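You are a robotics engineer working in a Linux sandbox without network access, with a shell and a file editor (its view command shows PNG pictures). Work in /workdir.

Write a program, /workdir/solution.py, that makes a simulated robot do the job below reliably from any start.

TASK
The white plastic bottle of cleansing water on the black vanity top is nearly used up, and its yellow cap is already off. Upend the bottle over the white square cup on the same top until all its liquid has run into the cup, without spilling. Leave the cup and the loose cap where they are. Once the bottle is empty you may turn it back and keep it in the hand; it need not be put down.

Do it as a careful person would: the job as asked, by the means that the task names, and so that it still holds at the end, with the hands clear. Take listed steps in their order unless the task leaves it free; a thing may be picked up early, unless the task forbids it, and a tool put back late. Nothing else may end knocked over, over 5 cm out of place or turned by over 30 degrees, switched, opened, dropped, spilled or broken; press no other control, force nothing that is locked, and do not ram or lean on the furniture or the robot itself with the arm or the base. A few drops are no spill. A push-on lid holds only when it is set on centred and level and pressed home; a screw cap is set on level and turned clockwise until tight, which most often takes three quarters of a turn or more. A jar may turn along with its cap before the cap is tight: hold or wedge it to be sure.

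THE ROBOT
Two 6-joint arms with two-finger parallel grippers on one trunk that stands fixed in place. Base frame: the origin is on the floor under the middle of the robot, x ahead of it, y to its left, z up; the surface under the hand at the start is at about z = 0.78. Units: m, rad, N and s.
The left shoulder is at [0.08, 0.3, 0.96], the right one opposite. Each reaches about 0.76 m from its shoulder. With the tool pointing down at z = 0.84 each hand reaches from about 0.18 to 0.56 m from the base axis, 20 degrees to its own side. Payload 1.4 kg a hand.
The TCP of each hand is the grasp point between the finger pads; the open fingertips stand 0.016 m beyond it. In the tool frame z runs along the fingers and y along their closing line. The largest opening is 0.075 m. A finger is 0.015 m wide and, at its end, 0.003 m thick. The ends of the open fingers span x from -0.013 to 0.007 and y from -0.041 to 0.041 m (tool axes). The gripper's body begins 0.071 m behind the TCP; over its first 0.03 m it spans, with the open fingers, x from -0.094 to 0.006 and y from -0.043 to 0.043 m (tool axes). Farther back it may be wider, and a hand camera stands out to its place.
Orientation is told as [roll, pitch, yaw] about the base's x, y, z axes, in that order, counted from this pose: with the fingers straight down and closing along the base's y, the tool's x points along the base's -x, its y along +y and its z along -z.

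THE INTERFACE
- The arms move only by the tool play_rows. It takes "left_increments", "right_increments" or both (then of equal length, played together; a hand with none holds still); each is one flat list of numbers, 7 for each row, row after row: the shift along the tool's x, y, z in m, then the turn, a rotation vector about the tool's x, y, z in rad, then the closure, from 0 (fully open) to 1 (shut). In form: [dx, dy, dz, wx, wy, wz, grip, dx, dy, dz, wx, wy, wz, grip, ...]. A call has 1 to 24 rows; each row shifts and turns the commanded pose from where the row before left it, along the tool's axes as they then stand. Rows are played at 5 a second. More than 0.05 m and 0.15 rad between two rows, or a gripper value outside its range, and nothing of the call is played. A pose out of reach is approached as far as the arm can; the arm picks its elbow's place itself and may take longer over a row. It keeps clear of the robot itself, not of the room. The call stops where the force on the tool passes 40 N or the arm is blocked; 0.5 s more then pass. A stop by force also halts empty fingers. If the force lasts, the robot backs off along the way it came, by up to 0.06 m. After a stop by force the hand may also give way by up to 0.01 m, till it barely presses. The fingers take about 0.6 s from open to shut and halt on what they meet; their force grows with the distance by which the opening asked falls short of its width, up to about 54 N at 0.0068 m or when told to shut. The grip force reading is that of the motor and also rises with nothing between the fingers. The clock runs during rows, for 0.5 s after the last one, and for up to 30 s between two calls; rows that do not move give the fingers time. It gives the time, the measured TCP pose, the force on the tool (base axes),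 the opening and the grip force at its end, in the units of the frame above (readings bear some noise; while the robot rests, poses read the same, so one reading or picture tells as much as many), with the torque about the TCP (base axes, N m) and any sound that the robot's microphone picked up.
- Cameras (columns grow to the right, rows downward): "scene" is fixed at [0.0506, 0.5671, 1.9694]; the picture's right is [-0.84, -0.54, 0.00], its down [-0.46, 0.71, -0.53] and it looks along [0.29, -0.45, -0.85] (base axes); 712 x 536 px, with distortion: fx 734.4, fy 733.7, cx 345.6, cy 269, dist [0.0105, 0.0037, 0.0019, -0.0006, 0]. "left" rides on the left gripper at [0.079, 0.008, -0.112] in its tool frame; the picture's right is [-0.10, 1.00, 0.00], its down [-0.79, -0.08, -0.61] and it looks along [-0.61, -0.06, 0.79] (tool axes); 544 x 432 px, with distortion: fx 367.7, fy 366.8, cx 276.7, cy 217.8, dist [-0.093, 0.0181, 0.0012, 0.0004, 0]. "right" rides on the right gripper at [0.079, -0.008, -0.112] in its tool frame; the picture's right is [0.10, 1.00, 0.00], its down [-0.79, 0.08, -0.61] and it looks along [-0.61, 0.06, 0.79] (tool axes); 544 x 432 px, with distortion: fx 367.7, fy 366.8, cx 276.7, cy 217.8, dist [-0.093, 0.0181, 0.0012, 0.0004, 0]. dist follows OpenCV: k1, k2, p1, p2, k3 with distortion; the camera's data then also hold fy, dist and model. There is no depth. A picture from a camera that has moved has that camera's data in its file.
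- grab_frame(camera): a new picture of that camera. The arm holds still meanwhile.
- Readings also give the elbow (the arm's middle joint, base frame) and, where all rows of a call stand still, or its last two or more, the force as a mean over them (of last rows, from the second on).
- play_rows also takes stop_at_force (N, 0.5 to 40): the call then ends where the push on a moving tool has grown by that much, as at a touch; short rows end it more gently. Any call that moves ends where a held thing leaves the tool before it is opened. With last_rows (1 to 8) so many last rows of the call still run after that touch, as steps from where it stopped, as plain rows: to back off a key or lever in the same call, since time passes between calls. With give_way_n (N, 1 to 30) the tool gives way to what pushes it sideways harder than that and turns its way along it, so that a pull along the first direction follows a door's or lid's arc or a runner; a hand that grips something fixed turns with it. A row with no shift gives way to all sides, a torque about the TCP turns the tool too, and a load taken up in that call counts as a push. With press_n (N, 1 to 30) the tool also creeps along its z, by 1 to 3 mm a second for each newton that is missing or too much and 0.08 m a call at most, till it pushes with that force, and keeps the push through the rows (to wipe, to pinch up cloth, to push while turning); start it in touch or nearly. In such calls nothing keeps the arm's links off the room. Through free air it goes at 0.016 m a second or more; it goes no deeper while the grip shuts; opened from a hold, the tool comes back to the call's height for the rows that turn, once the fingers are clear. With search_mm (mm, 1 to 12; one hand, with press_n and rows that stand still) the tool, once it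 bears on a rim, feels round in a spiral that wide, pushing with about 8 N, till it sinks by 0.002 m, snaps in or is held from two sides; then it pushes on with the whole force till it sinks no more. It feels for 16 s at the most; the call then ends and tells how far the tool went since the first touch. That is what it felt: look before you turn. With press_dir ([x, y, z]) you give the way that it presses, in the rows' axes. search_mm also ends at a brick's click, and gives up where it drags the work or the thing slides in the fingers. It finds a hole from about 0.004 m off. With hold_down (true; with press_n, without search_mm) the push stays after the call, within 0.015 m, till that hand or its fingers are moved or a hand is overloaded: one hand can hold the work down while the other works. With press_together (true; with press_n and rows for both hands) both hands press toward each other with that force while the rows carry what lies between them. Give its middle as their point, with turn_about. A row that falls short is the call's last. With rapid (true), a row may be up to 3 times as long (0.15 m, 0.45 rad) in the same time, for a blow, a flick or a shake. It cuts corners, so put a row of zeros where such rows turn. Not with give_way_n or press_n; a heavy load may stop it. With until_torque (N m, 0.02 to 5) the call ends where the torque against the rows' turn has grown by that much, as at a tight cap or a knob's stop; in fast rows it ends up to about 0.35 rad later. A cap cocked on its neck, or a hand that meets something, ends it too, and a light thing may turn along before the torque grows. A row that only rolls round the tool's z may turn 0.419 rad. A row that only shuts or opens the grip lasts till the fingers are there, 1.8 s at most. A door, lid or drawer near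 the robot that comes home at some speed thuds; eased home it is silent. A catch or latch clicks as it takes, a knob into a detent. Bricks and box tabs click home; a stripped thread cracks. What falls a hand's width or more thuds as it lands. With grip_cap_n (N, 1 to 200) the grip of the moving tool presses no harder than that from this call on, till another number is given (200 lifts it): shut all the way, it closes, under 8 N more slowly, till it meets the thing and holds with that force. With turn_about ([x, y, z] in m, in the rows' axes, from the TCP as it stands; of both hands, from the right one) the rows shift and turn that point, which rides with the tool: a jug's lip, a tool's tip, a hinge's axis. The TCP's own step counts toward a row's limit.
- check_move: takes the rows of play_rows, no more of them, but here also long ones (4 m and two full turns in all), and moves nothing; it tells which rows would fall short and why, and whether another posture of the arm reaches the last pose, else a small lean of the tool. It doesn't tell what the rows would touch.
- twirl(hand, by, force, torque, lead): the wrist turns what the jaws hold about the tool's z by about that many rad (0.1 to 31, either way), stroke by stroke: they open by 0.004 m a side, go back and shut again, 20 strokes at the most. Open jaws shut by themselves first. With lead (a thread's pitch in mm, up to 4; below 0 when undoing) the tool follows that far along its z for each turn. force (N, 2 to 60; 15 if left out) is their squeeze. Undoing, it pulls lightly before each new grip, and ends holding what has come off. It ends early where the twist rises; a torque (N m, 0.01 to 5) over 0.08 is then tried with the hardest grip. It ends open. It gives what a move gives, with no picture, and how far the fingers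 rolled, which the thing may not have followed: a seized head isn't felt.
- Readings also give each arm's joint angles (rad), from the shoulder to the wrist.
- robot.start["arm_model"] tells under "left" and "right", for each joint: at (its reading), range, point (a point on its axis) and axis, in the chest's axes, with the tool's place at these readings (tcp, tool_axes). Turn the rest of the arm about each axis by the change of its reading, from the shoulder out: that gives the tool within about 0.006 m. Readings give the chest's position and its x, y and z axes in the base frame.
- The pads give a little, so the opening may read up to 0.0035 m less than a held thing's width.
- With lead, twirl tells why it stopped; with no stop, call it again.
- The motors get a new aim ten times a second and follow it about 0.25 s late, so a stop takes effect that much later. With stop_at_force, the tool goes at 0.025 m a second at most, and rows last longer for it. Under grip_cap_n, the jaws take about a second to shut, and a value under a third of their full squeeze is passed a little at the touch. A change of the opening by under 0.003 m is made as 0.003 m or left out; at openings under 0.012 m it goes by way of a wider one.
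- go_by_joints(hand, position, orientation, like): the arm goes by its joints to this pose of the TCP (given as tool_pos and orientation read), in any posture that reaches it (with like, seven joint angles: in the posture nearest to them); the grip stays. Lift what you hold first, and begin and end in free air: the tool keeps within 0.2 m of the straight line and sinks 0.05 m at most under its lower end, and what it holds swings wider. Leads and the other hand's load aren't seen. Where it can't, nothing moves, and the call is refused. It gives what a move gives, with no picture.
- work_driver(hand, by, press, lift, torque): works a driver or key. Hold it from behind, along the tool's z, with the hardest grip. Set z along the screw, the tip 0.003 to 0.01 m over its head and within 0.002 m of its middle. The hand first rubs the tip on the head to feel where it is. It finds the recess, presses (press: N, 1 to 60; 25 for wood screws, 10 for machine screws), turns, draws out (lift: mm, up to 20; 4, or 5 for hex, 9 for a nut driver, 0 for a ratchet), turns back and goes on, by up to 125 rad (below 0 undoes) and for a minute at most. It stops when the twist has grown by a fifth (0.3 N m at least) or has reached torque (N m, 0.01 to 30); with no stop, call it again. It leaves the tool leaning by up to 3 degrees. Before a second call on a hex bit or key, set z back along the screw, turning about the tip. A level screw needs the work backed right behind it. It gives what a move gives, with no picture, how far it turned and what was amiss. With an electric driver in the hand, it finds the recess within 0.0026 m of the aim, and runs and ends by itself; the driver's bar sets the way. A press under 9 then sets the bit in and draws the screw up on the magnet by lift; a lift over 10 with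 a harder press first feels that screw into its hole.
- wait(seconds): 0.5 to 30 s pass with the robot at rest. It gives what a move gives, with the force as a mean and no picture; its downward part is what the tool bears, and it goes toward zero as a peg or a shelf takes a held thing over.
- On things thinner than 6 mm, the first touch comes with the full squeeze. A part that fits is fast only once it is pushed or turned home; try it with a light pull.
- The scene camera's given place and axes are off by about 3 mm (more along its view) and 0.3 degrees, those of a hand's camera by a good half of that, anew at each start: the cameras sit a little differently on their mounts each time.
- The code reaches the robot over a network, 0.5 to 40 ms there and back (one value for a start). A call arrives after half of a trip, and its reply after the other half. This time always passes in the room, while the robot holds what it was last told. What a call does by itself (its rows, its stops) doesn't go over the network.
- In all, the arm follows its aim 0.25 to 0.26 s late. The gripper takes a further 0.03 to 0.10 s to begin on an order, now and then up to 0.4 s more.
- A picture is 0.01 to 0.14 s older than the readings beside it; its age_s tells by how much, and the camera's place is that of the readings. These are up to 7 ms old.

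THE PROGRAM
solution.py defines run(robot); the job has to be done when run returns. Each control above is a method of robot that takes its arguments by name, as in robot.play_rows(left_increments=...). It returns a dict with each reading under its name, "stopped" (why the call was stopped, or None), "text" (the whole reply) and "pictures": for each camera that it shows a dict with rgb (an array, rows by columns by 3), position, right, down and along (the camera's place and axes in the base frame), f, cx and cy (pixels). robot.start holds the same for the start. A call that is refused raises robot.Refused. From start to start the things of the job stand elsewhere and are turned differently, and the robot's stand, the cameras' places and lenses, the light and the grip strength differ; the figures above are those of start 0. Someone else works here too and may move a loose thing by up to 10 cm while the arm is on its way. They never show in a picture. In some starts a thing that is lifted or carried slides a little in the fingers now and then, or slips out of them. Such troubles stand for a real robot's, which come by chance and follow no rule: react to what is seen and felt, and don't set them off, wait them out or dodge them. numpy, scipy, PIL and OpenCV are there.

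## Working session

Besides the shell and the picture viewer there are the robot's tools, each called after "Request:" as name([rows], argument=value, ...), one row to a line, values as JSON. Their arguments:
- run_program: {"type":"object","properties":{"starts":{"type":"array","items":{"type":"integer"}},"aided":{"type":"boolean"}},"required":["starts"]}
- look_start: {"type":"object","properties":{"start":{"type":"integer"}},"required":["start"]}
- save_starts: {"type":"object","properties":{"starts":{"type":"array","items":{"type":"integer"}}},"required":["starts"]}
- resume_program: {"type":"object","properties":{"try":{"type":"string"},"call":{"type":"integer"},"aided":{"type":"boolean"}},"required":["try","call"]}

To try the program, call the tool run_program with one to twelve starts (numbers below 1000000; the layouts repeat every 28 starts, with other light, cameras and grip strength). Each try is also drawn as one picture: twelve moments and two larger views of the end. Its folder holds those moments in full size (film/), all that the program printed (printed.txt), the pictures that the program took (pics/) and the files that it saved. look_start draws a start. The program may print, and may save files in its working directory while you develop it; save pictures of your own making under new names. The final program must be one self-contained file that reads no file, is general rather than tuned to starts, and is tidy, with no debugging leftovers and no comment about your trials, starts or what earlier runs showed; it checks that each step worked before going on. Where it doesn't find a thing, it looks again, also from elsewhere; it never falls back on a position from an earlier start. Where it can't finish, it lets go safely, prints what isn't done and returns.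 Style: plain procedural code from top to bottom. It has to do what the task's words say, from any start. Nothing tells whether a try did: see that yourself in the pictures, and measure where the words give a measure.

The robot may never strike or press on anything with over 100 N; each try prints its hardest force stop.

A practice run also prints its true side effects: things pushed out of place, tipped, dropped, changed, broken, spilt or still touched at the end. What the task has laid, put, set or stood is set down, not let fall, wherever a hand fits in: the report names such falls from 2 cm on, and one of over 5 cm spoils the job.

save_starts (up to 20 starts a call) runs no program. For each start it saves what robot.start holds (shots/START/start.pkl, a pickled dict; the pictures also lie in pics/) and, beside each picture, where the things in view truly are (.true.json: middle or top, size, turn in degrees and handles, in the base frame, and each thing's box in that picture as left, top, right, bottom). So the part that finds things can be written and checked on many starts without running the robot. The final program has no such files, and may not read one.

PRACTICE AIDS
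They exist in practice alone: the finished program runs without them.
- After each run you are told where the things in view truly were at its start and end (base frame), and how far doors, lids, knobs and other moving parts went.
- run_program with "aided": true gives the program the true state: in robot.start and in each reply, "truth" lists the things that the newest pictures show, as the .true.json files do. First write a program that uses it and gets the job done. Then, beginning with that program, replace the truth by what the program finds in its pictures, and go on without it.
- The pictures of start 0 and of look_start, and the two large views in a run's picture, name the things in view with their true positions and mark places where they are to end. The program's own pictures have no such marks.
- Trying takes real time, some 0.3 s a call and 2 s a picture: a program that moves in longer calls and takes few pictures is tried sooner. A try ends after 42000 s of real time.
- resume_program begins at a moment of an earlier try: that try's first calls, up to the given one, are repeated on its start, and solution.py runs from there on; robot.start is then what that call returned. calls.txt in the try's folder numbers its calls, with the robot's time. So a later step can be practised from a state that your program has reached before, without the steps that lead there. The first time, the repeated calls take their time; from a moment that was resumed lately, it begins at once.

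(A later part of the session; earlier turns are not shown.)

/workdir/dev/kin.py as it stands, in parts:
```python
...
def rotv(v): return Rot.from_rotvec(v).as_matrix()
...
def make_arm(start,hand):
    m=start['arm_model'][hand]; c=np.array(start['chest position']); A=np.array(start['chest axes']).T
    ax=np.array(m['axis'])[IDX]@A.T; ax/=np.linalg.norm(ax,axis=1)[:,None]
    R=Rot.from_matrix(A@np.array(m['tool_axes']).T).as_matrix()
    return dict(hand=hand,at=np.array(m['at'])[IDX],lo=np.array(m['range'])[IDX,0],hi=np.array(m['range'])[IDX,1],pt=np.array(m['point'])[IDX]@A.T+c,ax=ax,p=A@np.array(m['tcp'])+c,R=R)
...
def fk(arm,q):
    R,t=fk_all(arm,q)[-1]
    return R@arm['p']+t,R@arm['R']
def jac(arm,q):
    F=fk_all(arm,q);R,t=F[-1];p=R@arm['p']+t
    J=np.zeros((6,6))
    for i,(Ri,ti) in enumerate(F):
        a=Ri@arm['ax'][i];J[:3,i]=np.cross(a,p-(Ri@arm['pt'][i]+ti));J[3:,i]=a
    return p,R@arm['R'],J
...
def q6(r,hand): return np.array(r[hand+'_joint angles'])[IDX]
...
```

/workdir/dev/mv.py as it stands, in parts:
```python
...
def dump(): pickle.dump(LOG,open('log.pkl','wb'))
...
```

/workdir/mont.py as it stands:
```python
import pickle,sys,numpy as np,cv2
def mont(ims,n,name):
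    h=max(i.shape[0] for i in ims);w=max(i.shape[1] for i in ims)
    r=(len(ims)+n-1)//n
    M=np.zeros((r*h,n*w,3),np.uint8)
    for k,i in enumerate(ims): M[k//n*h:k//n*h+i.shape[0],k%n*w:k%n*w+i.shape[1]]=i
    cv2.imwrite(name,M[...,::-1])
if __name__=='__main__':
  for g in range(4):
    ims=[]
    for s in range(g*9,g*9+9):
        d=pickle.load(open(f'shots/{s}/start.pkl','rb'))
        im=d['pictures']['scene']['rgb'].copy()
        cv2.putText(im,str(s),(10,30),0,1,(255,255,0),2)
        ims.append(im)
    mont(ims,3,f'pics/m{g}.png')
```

View /workdir/pics/z.png

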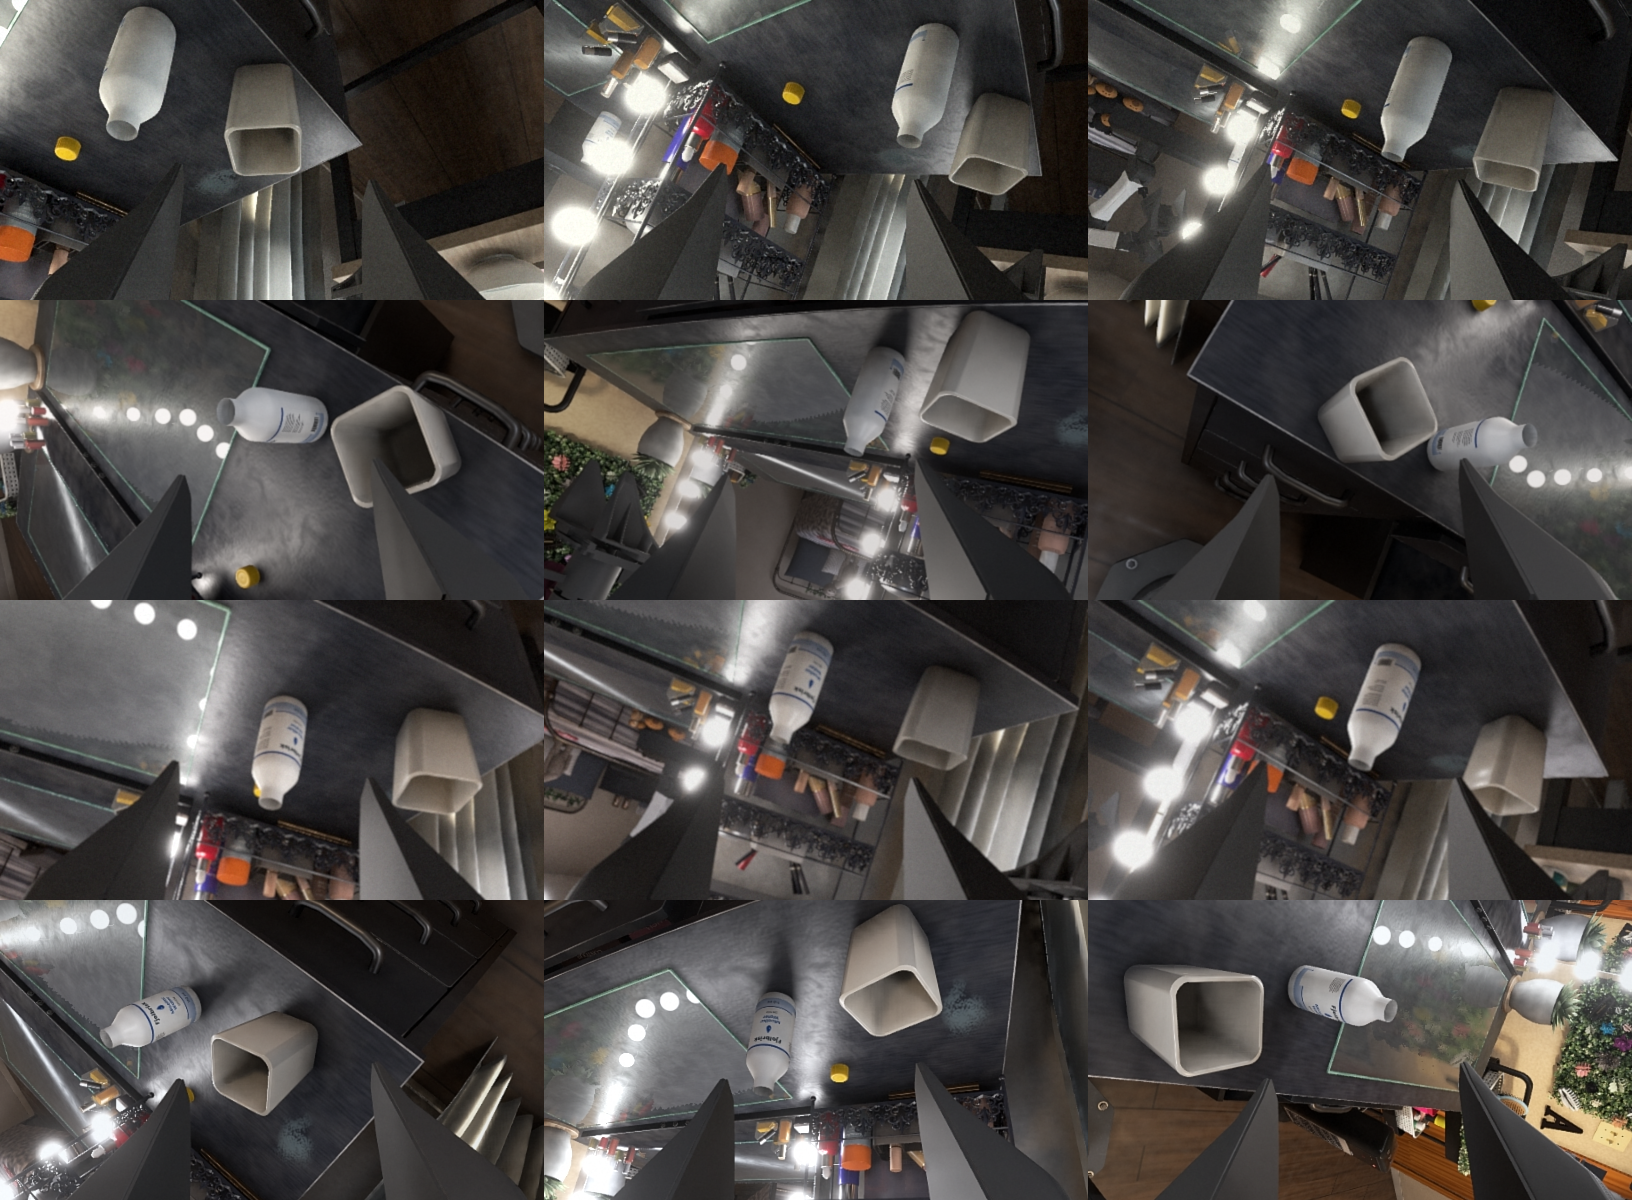

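```bash
cd /workdir/dev; cat > t5.py <<'E'
import sys,pickle,cv2,itertools
from kin import *
np.set_printoptions(precision=2,suppress=True,linewidth=160)
def norm(cam,uv):
    K=np.array([[cam['f'],0,cam['cx']],[0,cam['fy'],cam['cy']],[0,0,1]])
    n=cv2.undistortPoints(np.float64(uv)[:,None],K,np.array(cam['dist']))[:,0]
    return np.c_[n,np.ones(len(n))]
sift=cv2.SIFT_create(contrastThreshold=0.02)
out={}
for s in (0,25):
  st=pickle.load(open(f'../shots/{s}/start.pkl','rb'))
  L=pickle.load(open(f'../runs/005_start{s}/log.pkl','rb'))
  for h in ('right','left'):
    A=make_arm(st,h);V=[]
    mask=np.full((432,544),255,np.uint8)
    cv2.fillPoly(mask,[np.array([[0,432],[0,300],[175,145],[200,160],[200,335],[350,335],[350,160],[380,145],[544,300],[544,432]])],0)
    for t,c,r in L:
        if c!=h:continue
        cam=r['pictures'][h];g=cv2.cvtColor(cam['rgb'],cv2.COLOR_RGB2GRAY);g=np.uint8(255*(g/255.)**.6)
        kp,de=sift.detectAndCompute(g,mask)
        q=q6(r,h);p,R=fk(A,q);CR=Rot.from_matrix(np.c_[cam['right'],cam['down'],cam['along']]).as_matrix()
        V.append(dict(q=q,x=norm(cam,[k.pt for k in kp]),de=de,cp=R.T@(cam['position']-p),cR=R.T@CR))
    print(s,h,'mount scatter',np.std([v['cp'] for v in V],0)*1000, np.degrees(np.std([Rot.from_matrix(V[0]['cR'].T@v['cR']).as_rotvec() for v in V],0)))
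    M=[]
    for i,j in itertools.combinations(range(len(V)),2):
        m=[a for a,b in cv2.BFMatcher().knnMatch(V[i]['de'],V[j]['de'],k=2) if a.distance<.75*b.distance]
        if len(m)<20:continue
        a=V[i]['x'][[k.queryIdx for k in m]];b=V[j]['x'][[k.trainIdx for k in m]]
        E,inl=cv2.findEssentialMat(a[:,:2].copy(),b[:,:2].copy(),np.eye(3),cv2.RANSAC,.999,1.2/367)
        inl=inl.ravel()>0
        if inl.sum()>=18:M.append((i,j,a[inl],b[inl]))
    out[s,h]=(A,V,M)
    print(len(M),sum(len(m[2]) for m in M))
pickle.dump(out,open('sfm.pkl','wb'))
E
python3 t5.py
cat > t6.py <<'E'
import pickle
from kin import *
np.set_printoptions(precision=2,suppress=True,linewidth=160)
out=pickle.load(open('sfm.pkl','rb'))
for (s,h),(A,V,M) in out.items():
    def poses(x,free):
        P=[]
        for k,v in enumerate(V):
            dq=x[:6].copy()
            if free:dq=dq+x[18+6*k:24+6*k]
            p,R,J=jac(A,v['q']); dq=dq-x[12:18]*J[2]/.4
            p,R=fk(A,v['q']+dq)
            P.append((p+R@(v['cp']+x[6:9]),R@rotv(x[9:12])@v['cR']))
        return P
    def res(x,free,sag):
        P=poses(x,free);o=[]
        for i,j,a,b in M:
            a=a@P[i][1].T;b=b@P[j][1].T;t=P[j][0]-P[i][0]
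            ca=np.cross(t,a);cb=np.cross(t,b)
            o.append((ca*b).sum(1)/np.sqrt((ca**2).sum(1)+(cb**2).sum(1))*367)
        pr=np.r_[x[:6]/.1,x[6:9]/.002,x[9:12]/.004,x[12:18]/sag,x[18:]/.01]
        return np.r_[np.concatenate(o),pr]
    x=np.zeros(18)
    for sag in(1e-5,.02):
      for f in (5,1):
        r=least_squares(res,x,args=(0,sag),loss='soft_l1',f_scale=f,x_scale=.01);x=r.x
      print(s,h,'med',np.median(np.abs(r.fun)).round(2),'dq',np.degrees(x[:6]),'cam',x[6:9]*1000,np.degrees(x[9:12]),'sag',np.degrees(x[12:18]))
    x=np.r_[x,np.zeros(6*len(V))];x[12:18]=0
    r=least_squares(res,x,args=(1,1e-5),loss='soft_l1',f_scale=.5,x_scale=.01,max_nfev=15);x=r.x
    D=np.degrees(x[18:].reshape(-1,6))
    print('  free med',np.median(np.abs(r.fun)).round(2),'dq',np.degrees(x[:6]),'cam',x[6:9]*1000,np.degrees(x[9:12]),'std',D.std(0))
    if (s,h)==(0,'left'):print(np.c_[D,[v['q'] for v in V]])
E
time python3 t6.py
```

```text
0 right mount scatter [0.18 0.2  0.17] [0.06 0.04 0.04]
143 6155
0 left mount scatter [0.22 0.21 0.19] [0.07 0.09 0.06]
84 3087
25 right mount scatter [0.16 0.2  0.21] [0.05 0.09 0.03]
88 3389
25 left mount scatter [0.19 0.2  0.31] [0.06 0.08 0.06]
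72 2612
0 right med 0.54 dq [0.   0.21 0.38 2.36 2.28 3.94] cam [ 1.71  1.67 -2.67] [0.09 0.04 0.01] sag [-0.  0. -0. -0.  0.  0.]
0 right med 0.53 dq [ 0.   -0.57  1.13  2.78  2.23  4.  ] cam [ 0.86  1.51 -1.92] [0.09 0.05 0.01] sag [ 0.    0.62 -0.72  0.59  0.86  2.53]
  free med 0.25 dq [ 0.   -0.32  0.72  2.43  2.27  4.  ] cam [-1.13  2.06  0.04] [-0.02 -0.04 -0.  ] std [0.09 0.06 0.06 0.09 0.07 0.1 ]
0 left med 0.59 dq [-0.    0.63  0.51 -6.41 -1.94 -0.51] cam [ 2.66 -0.38 -0.72] [-0.07 -0.08 -0.  ] sag [ 0.  0.  0.  0.  0. -0.]
0 left med 0.55 dq [-0.   -0.6   1.32 -6.2  -1.92 -0.6 ] cam [-0.01 -0.4   3.38] [-0.11  0.25 -0.  ] sag [-0.    0.87 -0.63  1.59  1.79 -1.96]
  free med 0.23 dq [-0.   -0.41  1.12 -6.22 -1.74 -0.51] cam [-2.6  -0.82  8.69] [-0.03  0.   -0.07] std [0.13 0.08 0.13 0.07 0.09 0.14]
[[-0.27  0.09  0.07 -0.07  0.08 -0.06  0.07  0.57  1.22  1.2   0.77  0.22]
 [-0.12 -0.17  0.25 -0.16 -0.25 -0.49  0.06  0.52  1.33  1.33  0.95  0.89]
 [ 0.2   0.22 -0.21  0.03  0.21  0.26 -0.04  0.38  1.35  1.12  0.58  0.89]
 [ 0.01  0.06 -0.13 -0.03 -0.03  0.1  -0.12  0.14  1.96  0.83  0.63  0.41]
 [-0.12 -0.01 -0.1   0.01  0.03  0.16  0.09  0.01  1.9   0.84  1.    0.67]
 [-0.04  0.06 -0.33 -0.01 -0.01  0.21  0.11 -0.02  1.94  0.98  1.07  0.71]
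 [-0.   -0.02 -0.04 -0.05  0.05 -0.04 -0.16  0.01  2.02  0.78  0.56  1.17]
 [-0.1   0.13 -0.04 -0.06 -0.01  0.03 -0.17  0.16  2.11  0.45  0.42  1.04]
 [-0.12  0.05 -0.    0.01  0.    0.06  0.62 -0.44  2.37  0.38  1.5   0.93]
 [-0.08 -0.05  0.2   0.06  0.09 -0.08  0.87 -0.07  1.91  0.63  1.75  0.81]
 [ 0.2  -0.08  0.01  0.05 -0.15 -0.    0.7  -0.15  1.78  1.06  1.76  0.93]
 [ 0.27 -0.02 -0.04  0.02 -0.12 -0.03  0.69 -0.04  1.66  1.15  1.77  1.17]
 [ 0.22 -0.15  0.16 -0.01  0.06  0.04  0.61  0.15  1.49  1.12  1.64  0.36]
 [-0.1   0.02  0.08  0.18  0.05 -0.04  1.15  0.28  1.55  1.23  2.35  1.61]
 [ 0.17  0.03 -0.07 -0.07 -0.   -0.11  1.09  0.29  1.47  1.26  2.33 -1.38]
 [ 0.   -0.01 -0.01 -0.01  0.01 -0.01  1.1   0.14  1.83  0.94  2.33 -1.13]
 [ 0.06 -0.04 -0.05 -0.05 -0.03 -0.02  0.98  0.09  1.61  1.06  2.1  -1.83]
 [-0.03 -0.04 -0.03 -0.03 -0.02  0.05  0.85  0.38  1.14  1.32  1.96 -1.65]
 [ 0.    0.05  0.08  0.06  0.03 -0.01  0.07  0.53  1.2   1.07  0.8  -1.82]
 [-0.12  0.06  0.01  0.02  0.1   0.08  0.28  0.09  1.84  0.56  1.04 -1.99]
 [-0.06 -0.   -0.02  0.    0.03 -0.02  0.47 -0.08  2.13  0.37  1.46 -1.71]
 [ 0.02  0.01  0.04  0.09  0.05 -0.    0.73 -0.4   2.29  0.29  1.75 -1.77]]
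25 right med 0.63 dq [-0.   -0.25  1.95 -5.64 -0.8   0.55] cam [ 1.46 -5.28 -3.65] [-0.51 -0.07  0.05] sag [-0.  0. -0. -0.  0. -0.]
25 right med 0.63 dq [ 0.   -3.74  8.05 -6.14 -0.83  0.58] cam [-4.56 -4.73  1.56] [-0.51  0.41  0.06] sag [ 0.    2.18 -5.01  6.01  2.83 -3.7 ]
  free med 0.38 dq [ 0.   -2.96  5.97 -7.09 -0.6   1.1 ] cam [-13.3   -9.45   9.26] [-1.28  0.33  0.14] std [0.62 1.02 1.29 0.87 0.46 0.83]
25 left med 0.66 dq [ 0.    0.7   0.12 -1.12 -1.55 -0.06] cam [ 2.   -1.12 -3.83] [-0.03 -0.32  0.01] sag [ 0.  0. -0. -0.  0.  0.]
25 left med 0.63 dq [ 0.   -0.67  2.5  -1.23 -1.54 -0.12] cam [ 1.85 -0.26 -5.38] [ 0.09 -0.3  -0.  ] sag [ 0.    0.96 -1.21  0.64  1.49  2.24]
  free med 0.37 dq [ 0.   -0.79  2.25 -1.45 -1.48 -0.1 ] cam [ 0.91  0.14 -6.2 ] [ 0.03 -0.38 -0.02] std [0.05 0.05 0.05 0.04 0.05 0.02]
real	1m23.911s
user	1m42.697s
sys	0m0.156s
```

```bash
cd /workdir/dev; cat > vis1.py <<'E'
import numpy as np,cv2
from kin import *
def view_of(pic):
    R=Rot.from_matrix(np.c_[pic['right'],pic['down'],pic['along']]).as_matrix()
    g=np.log(pic['rgb'].astype(np.float32)+12)
    return dict(p=np.array(pic['position']),R=R,f=np.array([pic['f'],pic.get('fy',pic['f'])]),c=np.array([pic['cx'],pic['cy']]),dist=np.array(pic.get('dist',np.zeros(5))),rgb=pic['rgb'],log=cv2.GaussianBlur(g,(0,0),.8))
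def to_pix(v,d):
    x=d[...,0]/d[...,2];y=d[...,1]/d[...,2]
    k1,k2,p1,p2,k3=v['dist'];r=np.minimum(x*x+y*y,1.6);k=1+r*(k1+r*(k2+r*k3))
    return np.stack([x*k+2*p1*x*y+p2*(r+2*x*x),y*k+p1*(r+2*y*y)+2*p2*x*y],-1)*v['f']+v['c']
def lathe(prof,n=40):
    t=np.arange(n)*2*np.pi/n
    return np.concatenate([np.c_[r*np.cos(t),r*np.sin(t),np.full(n,z)] for z,r in prof])
def sq(z,a,b,r):
    t=np.linspace(0,np.pi/2,6);o=[]
    for k,(sx,sy) in enumerate([(1,1),(-1,1),(-1,-1),(1,-1)]):
        o.append(np.c_[sx*(a-r)+r*np.cos(t+k*np.pi/2),sy*(b-r)+r*np.sin(t+k*np.pi/2),np.full(6,z)])
    return np.concatenate(o)
def shapes(s):
    body=lathe([(0,s[0]),(.004,.0235),(.008,s[1]),(s[2],s[1]),(s[3],s[4]),(s[5],s[6])])
    neck=lathe([(s[5],s[6]),(.133,s[6])])
    cup=np.r_[sq(0,s[7],s[8],s[9]),sq(.092,s[10],s[11],s[12])]
    return dict(bottle=dict(solid=[body,neck],hole=lathe([(.133,s[6]-.0005)])),cup=dict(solid=[cup],hole=sq(.092,s[10]-s[13],s[11]-s[13],max(s[12]-s[13],.002))))
S0=np.array([.021,.024,.093,.103,.021,.119,.0115,.029,.027,.008,.036,.034,.011,.003])
def walk(v,V,p,R,step):
    uv=to_pix(v,V@R.T+p)
    hull=cv2.convexHull(np.float32((V@R.T+p)[:,:2]/(V@R.T+p)[:,2:]),returnPoints=False,clockwise=False).ravel()
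    hull=np.r_[hull,hull[0]];L=V[hull];U=uv[hull]
    s=np.r_[0,np.cumsum(np.linalg.norm(np.diff(U,axis=0),axis=1))]
    n=max(6,int(s[-1]/step));t=(np.arange(n)+.5)*s[-1]/n
    at=lambda t:np.stack([np.interp(t%s[-1],s,L[:,k]) for k in range(3)],1)
    P=at(t);T=to_pix(v,at(t+.7)@R.T+p)-to_pix(v,at(t-.7)@R.T+p)
    N=np.c_[T[:,1],-T[:,0]];N/=np.linalg.norm(N,axis=1)[:,None]+1e-9
    return P,N,np.float32(U)
def outline(v,shape,p,R,step=3.):
    """p,R: pose in camera frame. returns local points, normals pointing from light to dark, kind"""
    W=[walk(v,V,p,R,step) for V in shape['solid']];P=[];N=[];K=[]
    for i,(a,n,_) in enumerate(W):
        keep=np.ones(len(a),bool)
        for j,(_,_,U) in enumerate(W):
            if j!=i:keep&=np.array([cv2.pointPolygonTest(U,(float(x),float(y)),True)<-.5 for x,y in to_pix(v,a@R.T+p)])
        P.append(a[keep]);N.append(n[keep]);K.append(np.zeros(keep.sum()))
    top=R@shape['hole'].mean(0)+p
    if -top@R[:,2]>.25*np.linalg.norm(top):
        a,n,U=walk(v,shape['hole'],p,R,step)
        keep=np.array([max(cv2.pointPolygonTest(w[2],(float(x),float(y)),True) for w in W)>2.5 for x,y in to_pix(v,a@R.T+p)])
        P.append(a[keep]);N.append(-n[keep]);K.append(np.ones(keep.sum()))
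    return np.concatenate(P),np.concatenate(N),np.concatenate(K)
def match(v,uv,N,L,free=None):
    t=np.arange(-L-1,L+1.01,.5);T=np.c_[-N[:,1],N[:,0]]
    prof=0
    for a in(-1,0,1):
        X=np.float32(uv[:,None]+t[None,:,None]*N[:,None]+a*T[:,None])
        prof=prof+cv2.remap(v['log'],X[...,0],X[...,1],cv2.INTER_LINEAR,borderMode=cv2.BORDER_REPLICATE)/3
    g=(prof[:,:-2]-prof[:,2:]).mean(2);t=t[1:-1]
    s=np.maximum(g,-.6*g)
    sc=np.sqrt(s)*np.exp(-.5*(t/(L*.9))**2)
    peak=np.zeros_like(s,bool);peak[:,1:-1]=(s[:,1:-1]>=s[:,:-2])&(s[:,1:-1]>s[:,2:])
    k=np.clip(np.argmax(sc*peak,1),1,len(t)-2);i=np.arange(len(k))
    a,b,c=s[i,k-1],s[i,k],s[i,k+1]
    d=t[k]+.25*np.clip((a-c)/(a-2*b+c-1e-9),-1,1)
    H,Wd=v['log'].shape[:2]
    ok=peak[i,k]&(b>.015)&(uv[:,0]>2)&(uv[:,0]<Wd-3)&(uv[:,1]>2)&(uv[:,1]<H-3)
    if free is not None:ok&=free[np.clip(uv[:,1].astype(int),0,H-1),np.clip(uv[:,0].astype(int),0,Wd-1)]>0
    return uv+d[:,None]*N,ok*np.minimum(1,b/.06)
FREE=np.full((432,544),255,np.uint8)
cv2.fillPoly(FREE,[np.array([[0,432],[0,320],[172,152],[192,160],[196,335],[355,335],[355,165],[378,152],[544,320],[544,432]])],0)
E
cat > t7.py <<'E'
import pickle,sys;sys.path.append('..')
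from vis1 import *
from mont import mont
np.set_printoptions(precision=2,suppress=True,linewidth=160)
out=pickle.load(open('sfm.pkl','rb'))
TR={0:([.531,-.07],[.473,.081],-72),25:([.478,-.071],[.438,.047],-124)}
X0={(0,'right'):[0,.2,.4,2.36,2.28,3.94],(0,'left'):[0,.6,.5,-6.4,-1.94,-.5],(25,'right'):[0,-.25,1.95,-5.64,-.8,.55],(25,'left'):[0,.7,.1,-1.1,-1.55,0]}
SH=shapes(S0);ims=[];RES={}
for (s,h),(A,V,M) in out.items():
    L=[r for t,c,r in pickle.load(open(f'../runs/005_start{s}/log.pkl','rb')) if c==h]
    b,c,yaw=TR[s];O=dict(bottle=(np.r_[b,.78],np.eye(3)),cup=(np.r_[c,.78],rotv([0,0,np.radians(yaw)])))
    RES[s,h]=[]
    for k,(r,w) in enumerate(zip(L,V)):
        v=view_of(r['pictures'][h]);p,R=fk(A,w['q']+np.radians(X0[s,h]));cp=p+R@w['cp'];cR=R@w['cR']
        def cam(x):return cp+x[:3],rotv(x[3:])@cR
        # coarse shift search
        E=[]
        for n,(op,oR) in O.items():
            P,N,K=outline(v,SH[n],cR.T@(op-cp),cR.T@oR);E.append((P@oR.T+op,N))
        P=np.concatenate([e[0] for e in E]);N=np.concatenate([e[1] for e in E])
        G=v['log'].mean(2);gx=cv2.Sobel(G,-1,1,0)/8;gy=cv2.Sobel(G,-1,0,1)/8;m=np.sqrt(gx*gx+gy*gy+.03**2)
        gx=cv2.GaussianBlur(gx/m,(0,0),1.5);gy=cv2.GaussianBlur(gy/m,(0,0),1.5)
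        D=np.stack(np.meshgrid(*[np.arange(-.036,.0361,.003)]*3),-1).reshape(-1,3)
        uv=np.int32(to_pix(v,(P[None,::2]-cp-D[:,None])@cR)+.5);u=np.clip(uv[...,0],0,543);y=np.clip(uv[...,1],0,431)
        sc=-(gx[y,u]*N[::2,0]+gy[y,u]*N[::2,1]).mean(1)
        x=np.r_[D[np.argmax(sc)],0,0,0]
        for Ls in(5,4,3,2,2):
            p1,R1=cam(x);E=[]
            for n,(op,oR) in O.items():
                P,N,K=outline(v,SH[n],R1.T@(op-p1),R1.T@oR);P=P@oR.T+op
                E.append((P,N)+match(v,to_pix(v,(P-p1)@R1),N,Ls,FREE))
            P,N,U,W=[np.concatenate([e[i] for e in E]) for i in range(4)]
            f=lambda x:np.r_[((to_pix(v,(P-cam(x)[0])@cam(x)[1])-U)*N).sum(1)*W,x[:3]/.03,x[3:]/.004]
            o=least_squares(f,x,loss='cauchy',f_scale=Ls/4,x_scale=.01);x=o.x
        RES[s,h].append((x,cam(x),np.median(np.abs(o.fun[:-6][W>0])),sc.max()))
        if k%8==1:
            im=cv2.resize(v['rgb'],None,fx=2,fy=2,interpolation=cv2.INTER_CUBIC);uv=to_pix(v,(P-cam(x)[0])@cam(x)[1])*2+.5
            for a in uv:im[int(np.clip(a[1]+.5,0,863)),int(np.clip(a[0]+.5,0,1087))]=(255,0,0)
            lo=np.int32(np.maximum(uv.min(0)-10,0));ims.append(im[lo[1]:lo[1]+340,lo[0]:lo[0]+540])
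    X=np.array([r[0] for r in RES[s,h]])
    print(s,h,'dp mean',X[:,:3].mean(0)*1000,'std',X[:,:3].std(0)*1000,'rot',np.degrees(X[:,3:].mean(0)),np.degrees(X[:,3:].std(0)),'res',np.median([r[2] for r in RES[s,h]]))
    print('   true-read cam pos',np.mean([r[1][0]-l['pictures'][h]['position'] for r,l in zip(RES[s,h],L)],0)*1000)
pickle.dump(RES,open('pnp.pkl','wb'))
mont(ims[:12],3,'../pics/z.png')
E
time python3 t7.py
```

```text
0 right dp mean [12.97 -2.22  0.43] std [4.36 6.8  3.17] rot [ 0.04 -0.29  1.73] [0.31 0.53 0.79] res 0.43528236317623686
   true-read cam pos [ 5.32 -1.32 -0.36]
0 left dp mean [-28.05   5.03   5.82] std [4.86 4.23 4.13] rot [ 0.47 -0.91  0.63] [0.47 0.81 0.51] res 0.36781443572034983
   true-read cam pos [-19.36  -0.69   1.06]
25 right dp mean [-14.39  -3.56   7.55] std [6.39 3.23 5.88] rot [0.12 0.17 0.05] [0.67 0.89 0.58] res 0.39670237338472747
   true-read cam pos [-7.17  2.19 -1.66]
25 left dp mean [-12.1    7.36   4.54] std [2.78 6.42 1.77] rot [-0.28 -1.47  0.55] [0.83 0.52 0.42] res 0.39216513538771586
   true-read cam pos [-9.35  4.08  0.87]
real	0m17.287s
user	0m15.048s
sys	0m2.368s
```

View /workdir/pics/z.png

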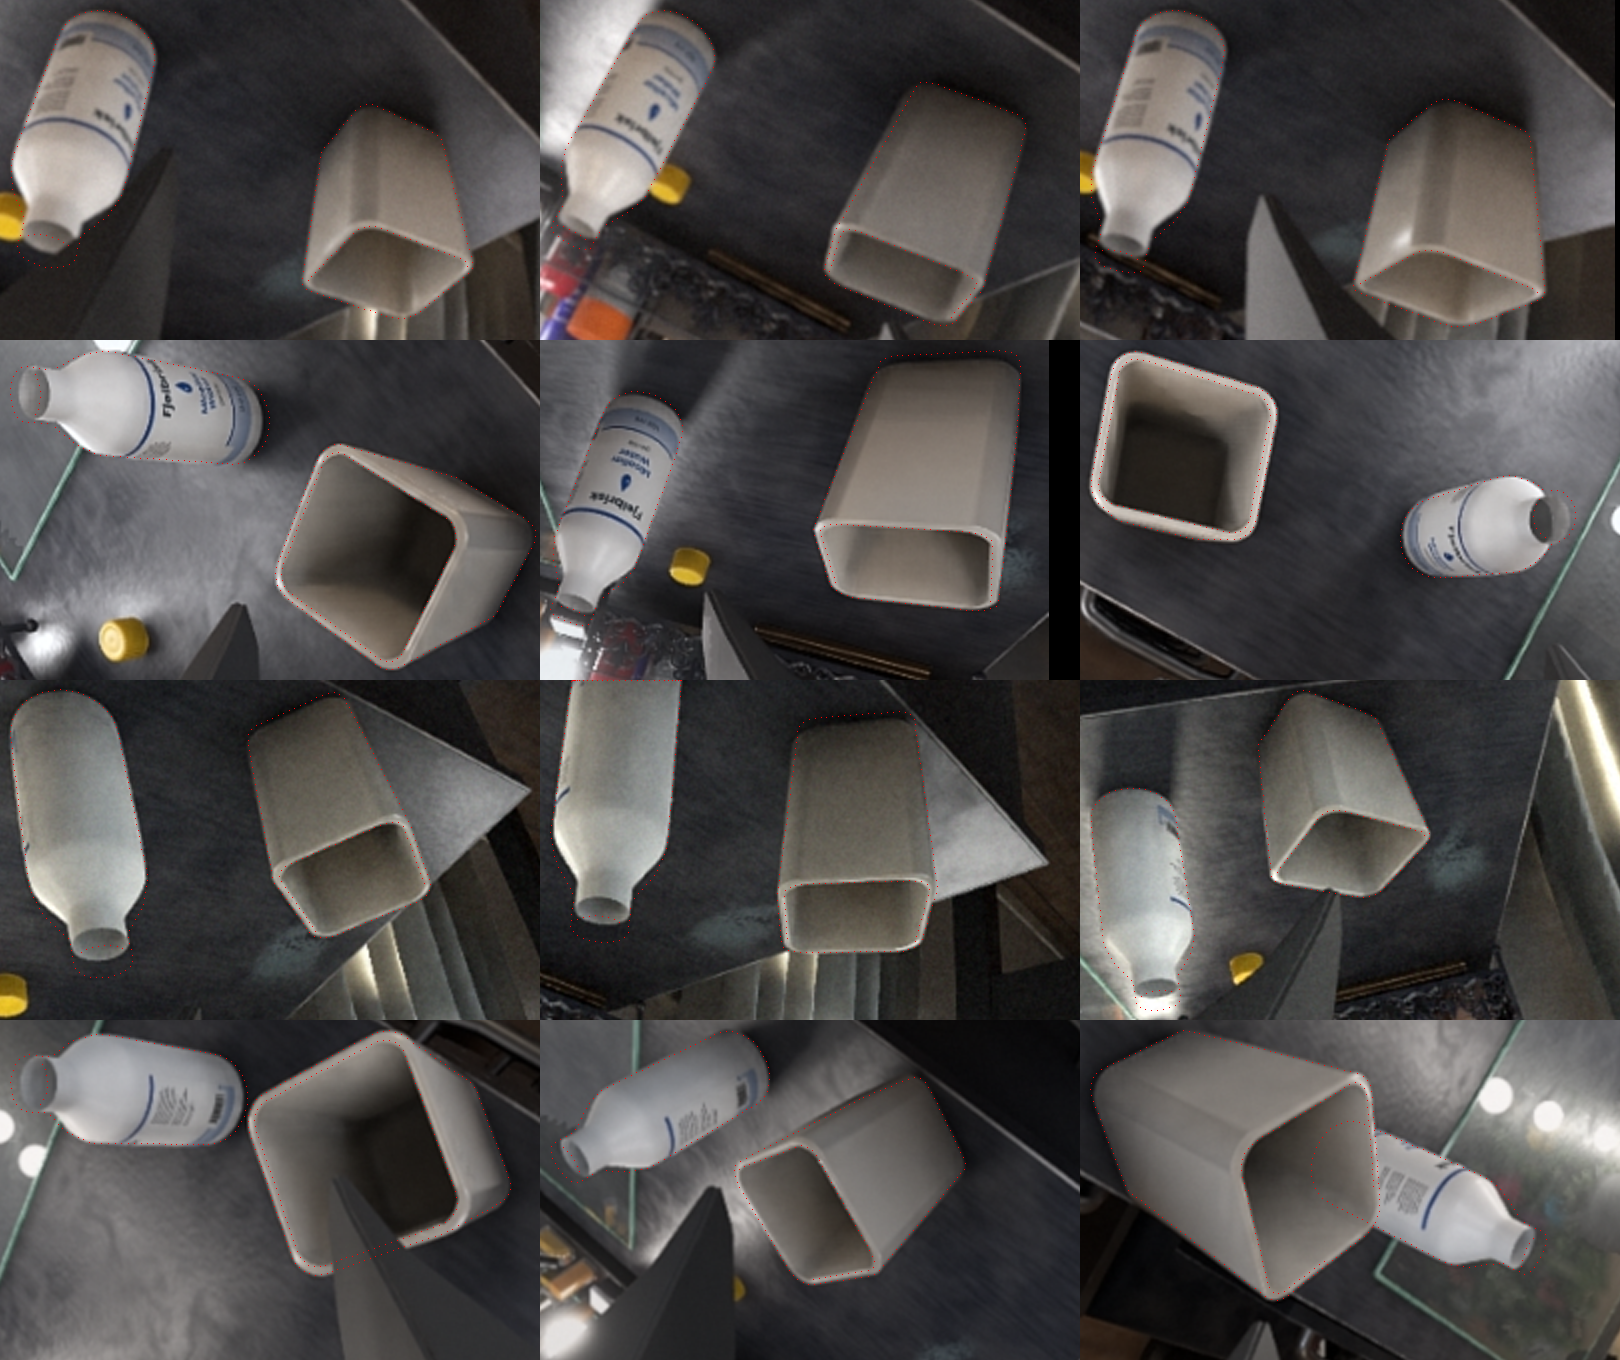

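```bash
cd /workdir/dev; cat > t8.py <<'E'
import pickle,sys;sys.path.append('..')
from vis1 import *
from mont import mont
from scipy.sparse import lil_matrix
np.set_printoptions(precision=2,suppress=True,linewidth=160)
TR={0:([.531,-.07],[.473,.081],-72),25:([.478,-.071],[.438,.047],-124)}
RES=pickle.load(open('pnp.pkl','rb'))
def shapes(s):
    body=lathe([(0,s[0]),(.003,s[17]),(.007,s[1]),(s[2],s[1]),(s[3],s[4]),(s[5],s[6])])
    neck=lathe([(s[5],s[6]),(s[14],s[6])])
    cup=np.r_[sq(s[16],s[7],s[8],s[9]),sq(s[15],s[10],s[11],s[12])]
    return dict(bottle=dict(solid=[body,neck],hole=lathe([(s[14],s[6]-.0005)])),cup=dict(solid=[cup],hole=sq(s[15],s[10]-s[13],s[11]-s[13],max(s[12]-s[13],.002))))
s0=np.array([.021,.024,.090,.099,.021,.114,.0112,.027,.025,.008,.036,.034,.011,.003,.127,.092,0.001,.0232])
VS=[]
for (s,h),R_ in RES.items():
    L=[r for t,c,r in pickle.load(open(f'../runs/005_start{s}/log.pkl','rb')) if c==h]
    b,c,yaw=TR[s];O=dict(bottle=(np.r_[b,.78],np.eye(3)),cup=(np.r_[c,.78],rotv([0,0,np.radians(yaw)])))
    for r,x in zip(L,R_):VS.append(dict(v=view_of(r['pictures'][h]),O=O,p=x[1][0],R=x[1][1],key=(s,h)))
def fitview(w,SH,Ls):
    v=w['v'];cp,cR=w['p'],w['R'];E=[]
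    for n,(op,oR) in w['O'].items():
        P,N,K=outline(v,SH[n],cR.T@(op-cp),cR.T@oR);P=P@oR.T+op
        E.append((P,N)+match(v,to_pix(v,(P-cp)@cR),N,Ls,FREE))
    P,N,U,W=[np.concatenate([e[i] for e in E]) for i in range(4)]
    f=lambda x:np.r_[((to_pix(v,(P-cp-x[:3])@rotv(x[3:])@cR)-U)*N).sum(1)*W,x[:3]/.03,x[3:]/.02]
    o=least_squares(f,np.zeros(6),loss='cauchy',f_scale=Ls/4,x_scale=.01)
    w['p'],w['R']=cp+o.x[:3],rotv(o.x[3:])@cR;w['U']=[(e[2],e[3]) for e in E];w['res']=np.median(np.abs(o.fun[:-6][W>0]));w['J']=o.jac;w['P']=P
def dist(w,SH,dx=np.zeros(6)):
    v=w['v'];cp,cR=w['p']+dx[:3],rotv(dx[3:])@w['R'];o=[]
    for (n,(op,oR)),(U,W),K in zip(w['O'].items(),w['U'],w['K']):
        H=[walk(v,V,cR.T@(op-cp),cR.T@oR,50)[2] for V in SH[n]['solid']+[SH[n]['hole']]]
        o.append(np.array([(cv2.pointPolygonTest(H[-1],tuple(u),True) if k else max(cv2.pointPolygonTest(h,tuple(u),True) for h in H[:-1])) for u,k in zip(U.tolist(),K)])*W)
    return np.concatenate(o)
s=s0.copy()
for it,Ls in enumerate((4,3,2,2,2)):
    SH=shapes(s);Hs=0;gs=0
    for w in VS:
        fitview(w,SH,Ls);p,R=w['p'],w['R']
        w['K']=[];w['U']=[]
        for n,(op,oR) in w['O'].items():
            P,N,K=outline(w['v'],SH[n],R.T@(op-p),R.T@oR);w['K'].append(K);w['U'].append(match(w['v'],to_pix(w['v'],(P@oR.T+op-p)@R),N,Ls,FREE))
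        r=dist(w,SH);wt=1/np.sqrt(1+(r/(Ls/4))**2)
        Jx=np.stack([(dist(w,SH,e*2e-4)-r)/2e-4 for e in np.eye(6)],1)*wt[:,None]
        Js=np.stack([(dist(w,shapes(s+e*1e-4))-r)/1e-4 for e in np.eye(len(s))],1)*wt[:,None]
        Pj=lambda a:a-Jx@np.linalg.lstsq(Jx,a,rcond=None)[0]
        Js=Pj(Js);Hs=Hs+Js.T@Js;gs=gs+Js.T@Pj(r*wt)
    s=s-np.linalg.solve(Hs+np.eye(len(s))*1e6,gs)
    print(s*1000,np.median([w['res'] for w in VS]))
SH=shapes(s)
for w in VS:fitview(w,SH,2);fitview(w,SH,2)
pickle.dump([(w['key'],w['p'],w['R'],w['J'],w['res']) for w in VS],open('pnp2.pkl','wb'))
ims=[]
for w in VS[1::15]:
    v=w['v'];im=cv2.resize(v['rgb'],None,fx=3,fy=3,interpolation=cv2.INTER_CUBIC);uv=to_pix(v,(w['P']-w['p'])@w['R'])*3+1
    for a in uv:cv2.circle(im,np.int32(a+.5),1,(255,0,0),-1)
    lo=np.int32(np.maximum(uv.min(0)-10,0));ims.append(im[lo[1]:lo[1]+450,lo[0]:lo[0]+750])
mont(ims[:4],2,'../pics/z.png')
E
time python3 t8.py
```

```text
[ 20.55  24.4   88.48  96.09  21.65 112.2   11.34  29.36  27.37  11.11  35.97  33.89  11.2    3.22 125.13  91.28   2.24  23.35] 0.5452683412546853
[ 20.64  24.57  87.73  94.62  22.26 111.69  11.36  30.51  28.44  12.27  36.1   34.04  11.85   3.76 124.75  91.26   3.28  23.69] 0.32663196480438733
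[ 20.67  24.64  87.26  93.95  22.65 111.72  11.36  30.93  28.84  12.5   36.15  34.09  12.     3.96 124.81  91.47   3.94  23.86] 0.22316586005981953
[ 20.61  24.68  86.69  93.55  22.9  111.83  11.35  31.11  29.03  12.47  36.17  34.1   12.06   4.03 124.9   91.64   4.33  23.94] 0.20088772927099713
[ 20.54  24.7   86.07  93.33  23.04 111.91  11.35  31.19  29.12  12.42  36.17  34.1   12.09   4.07 124.96  91.73   4.54  23.97] 0.1921198408269268
real	0m20.263s
user	0m20.113s
sys	0m0.356s
```

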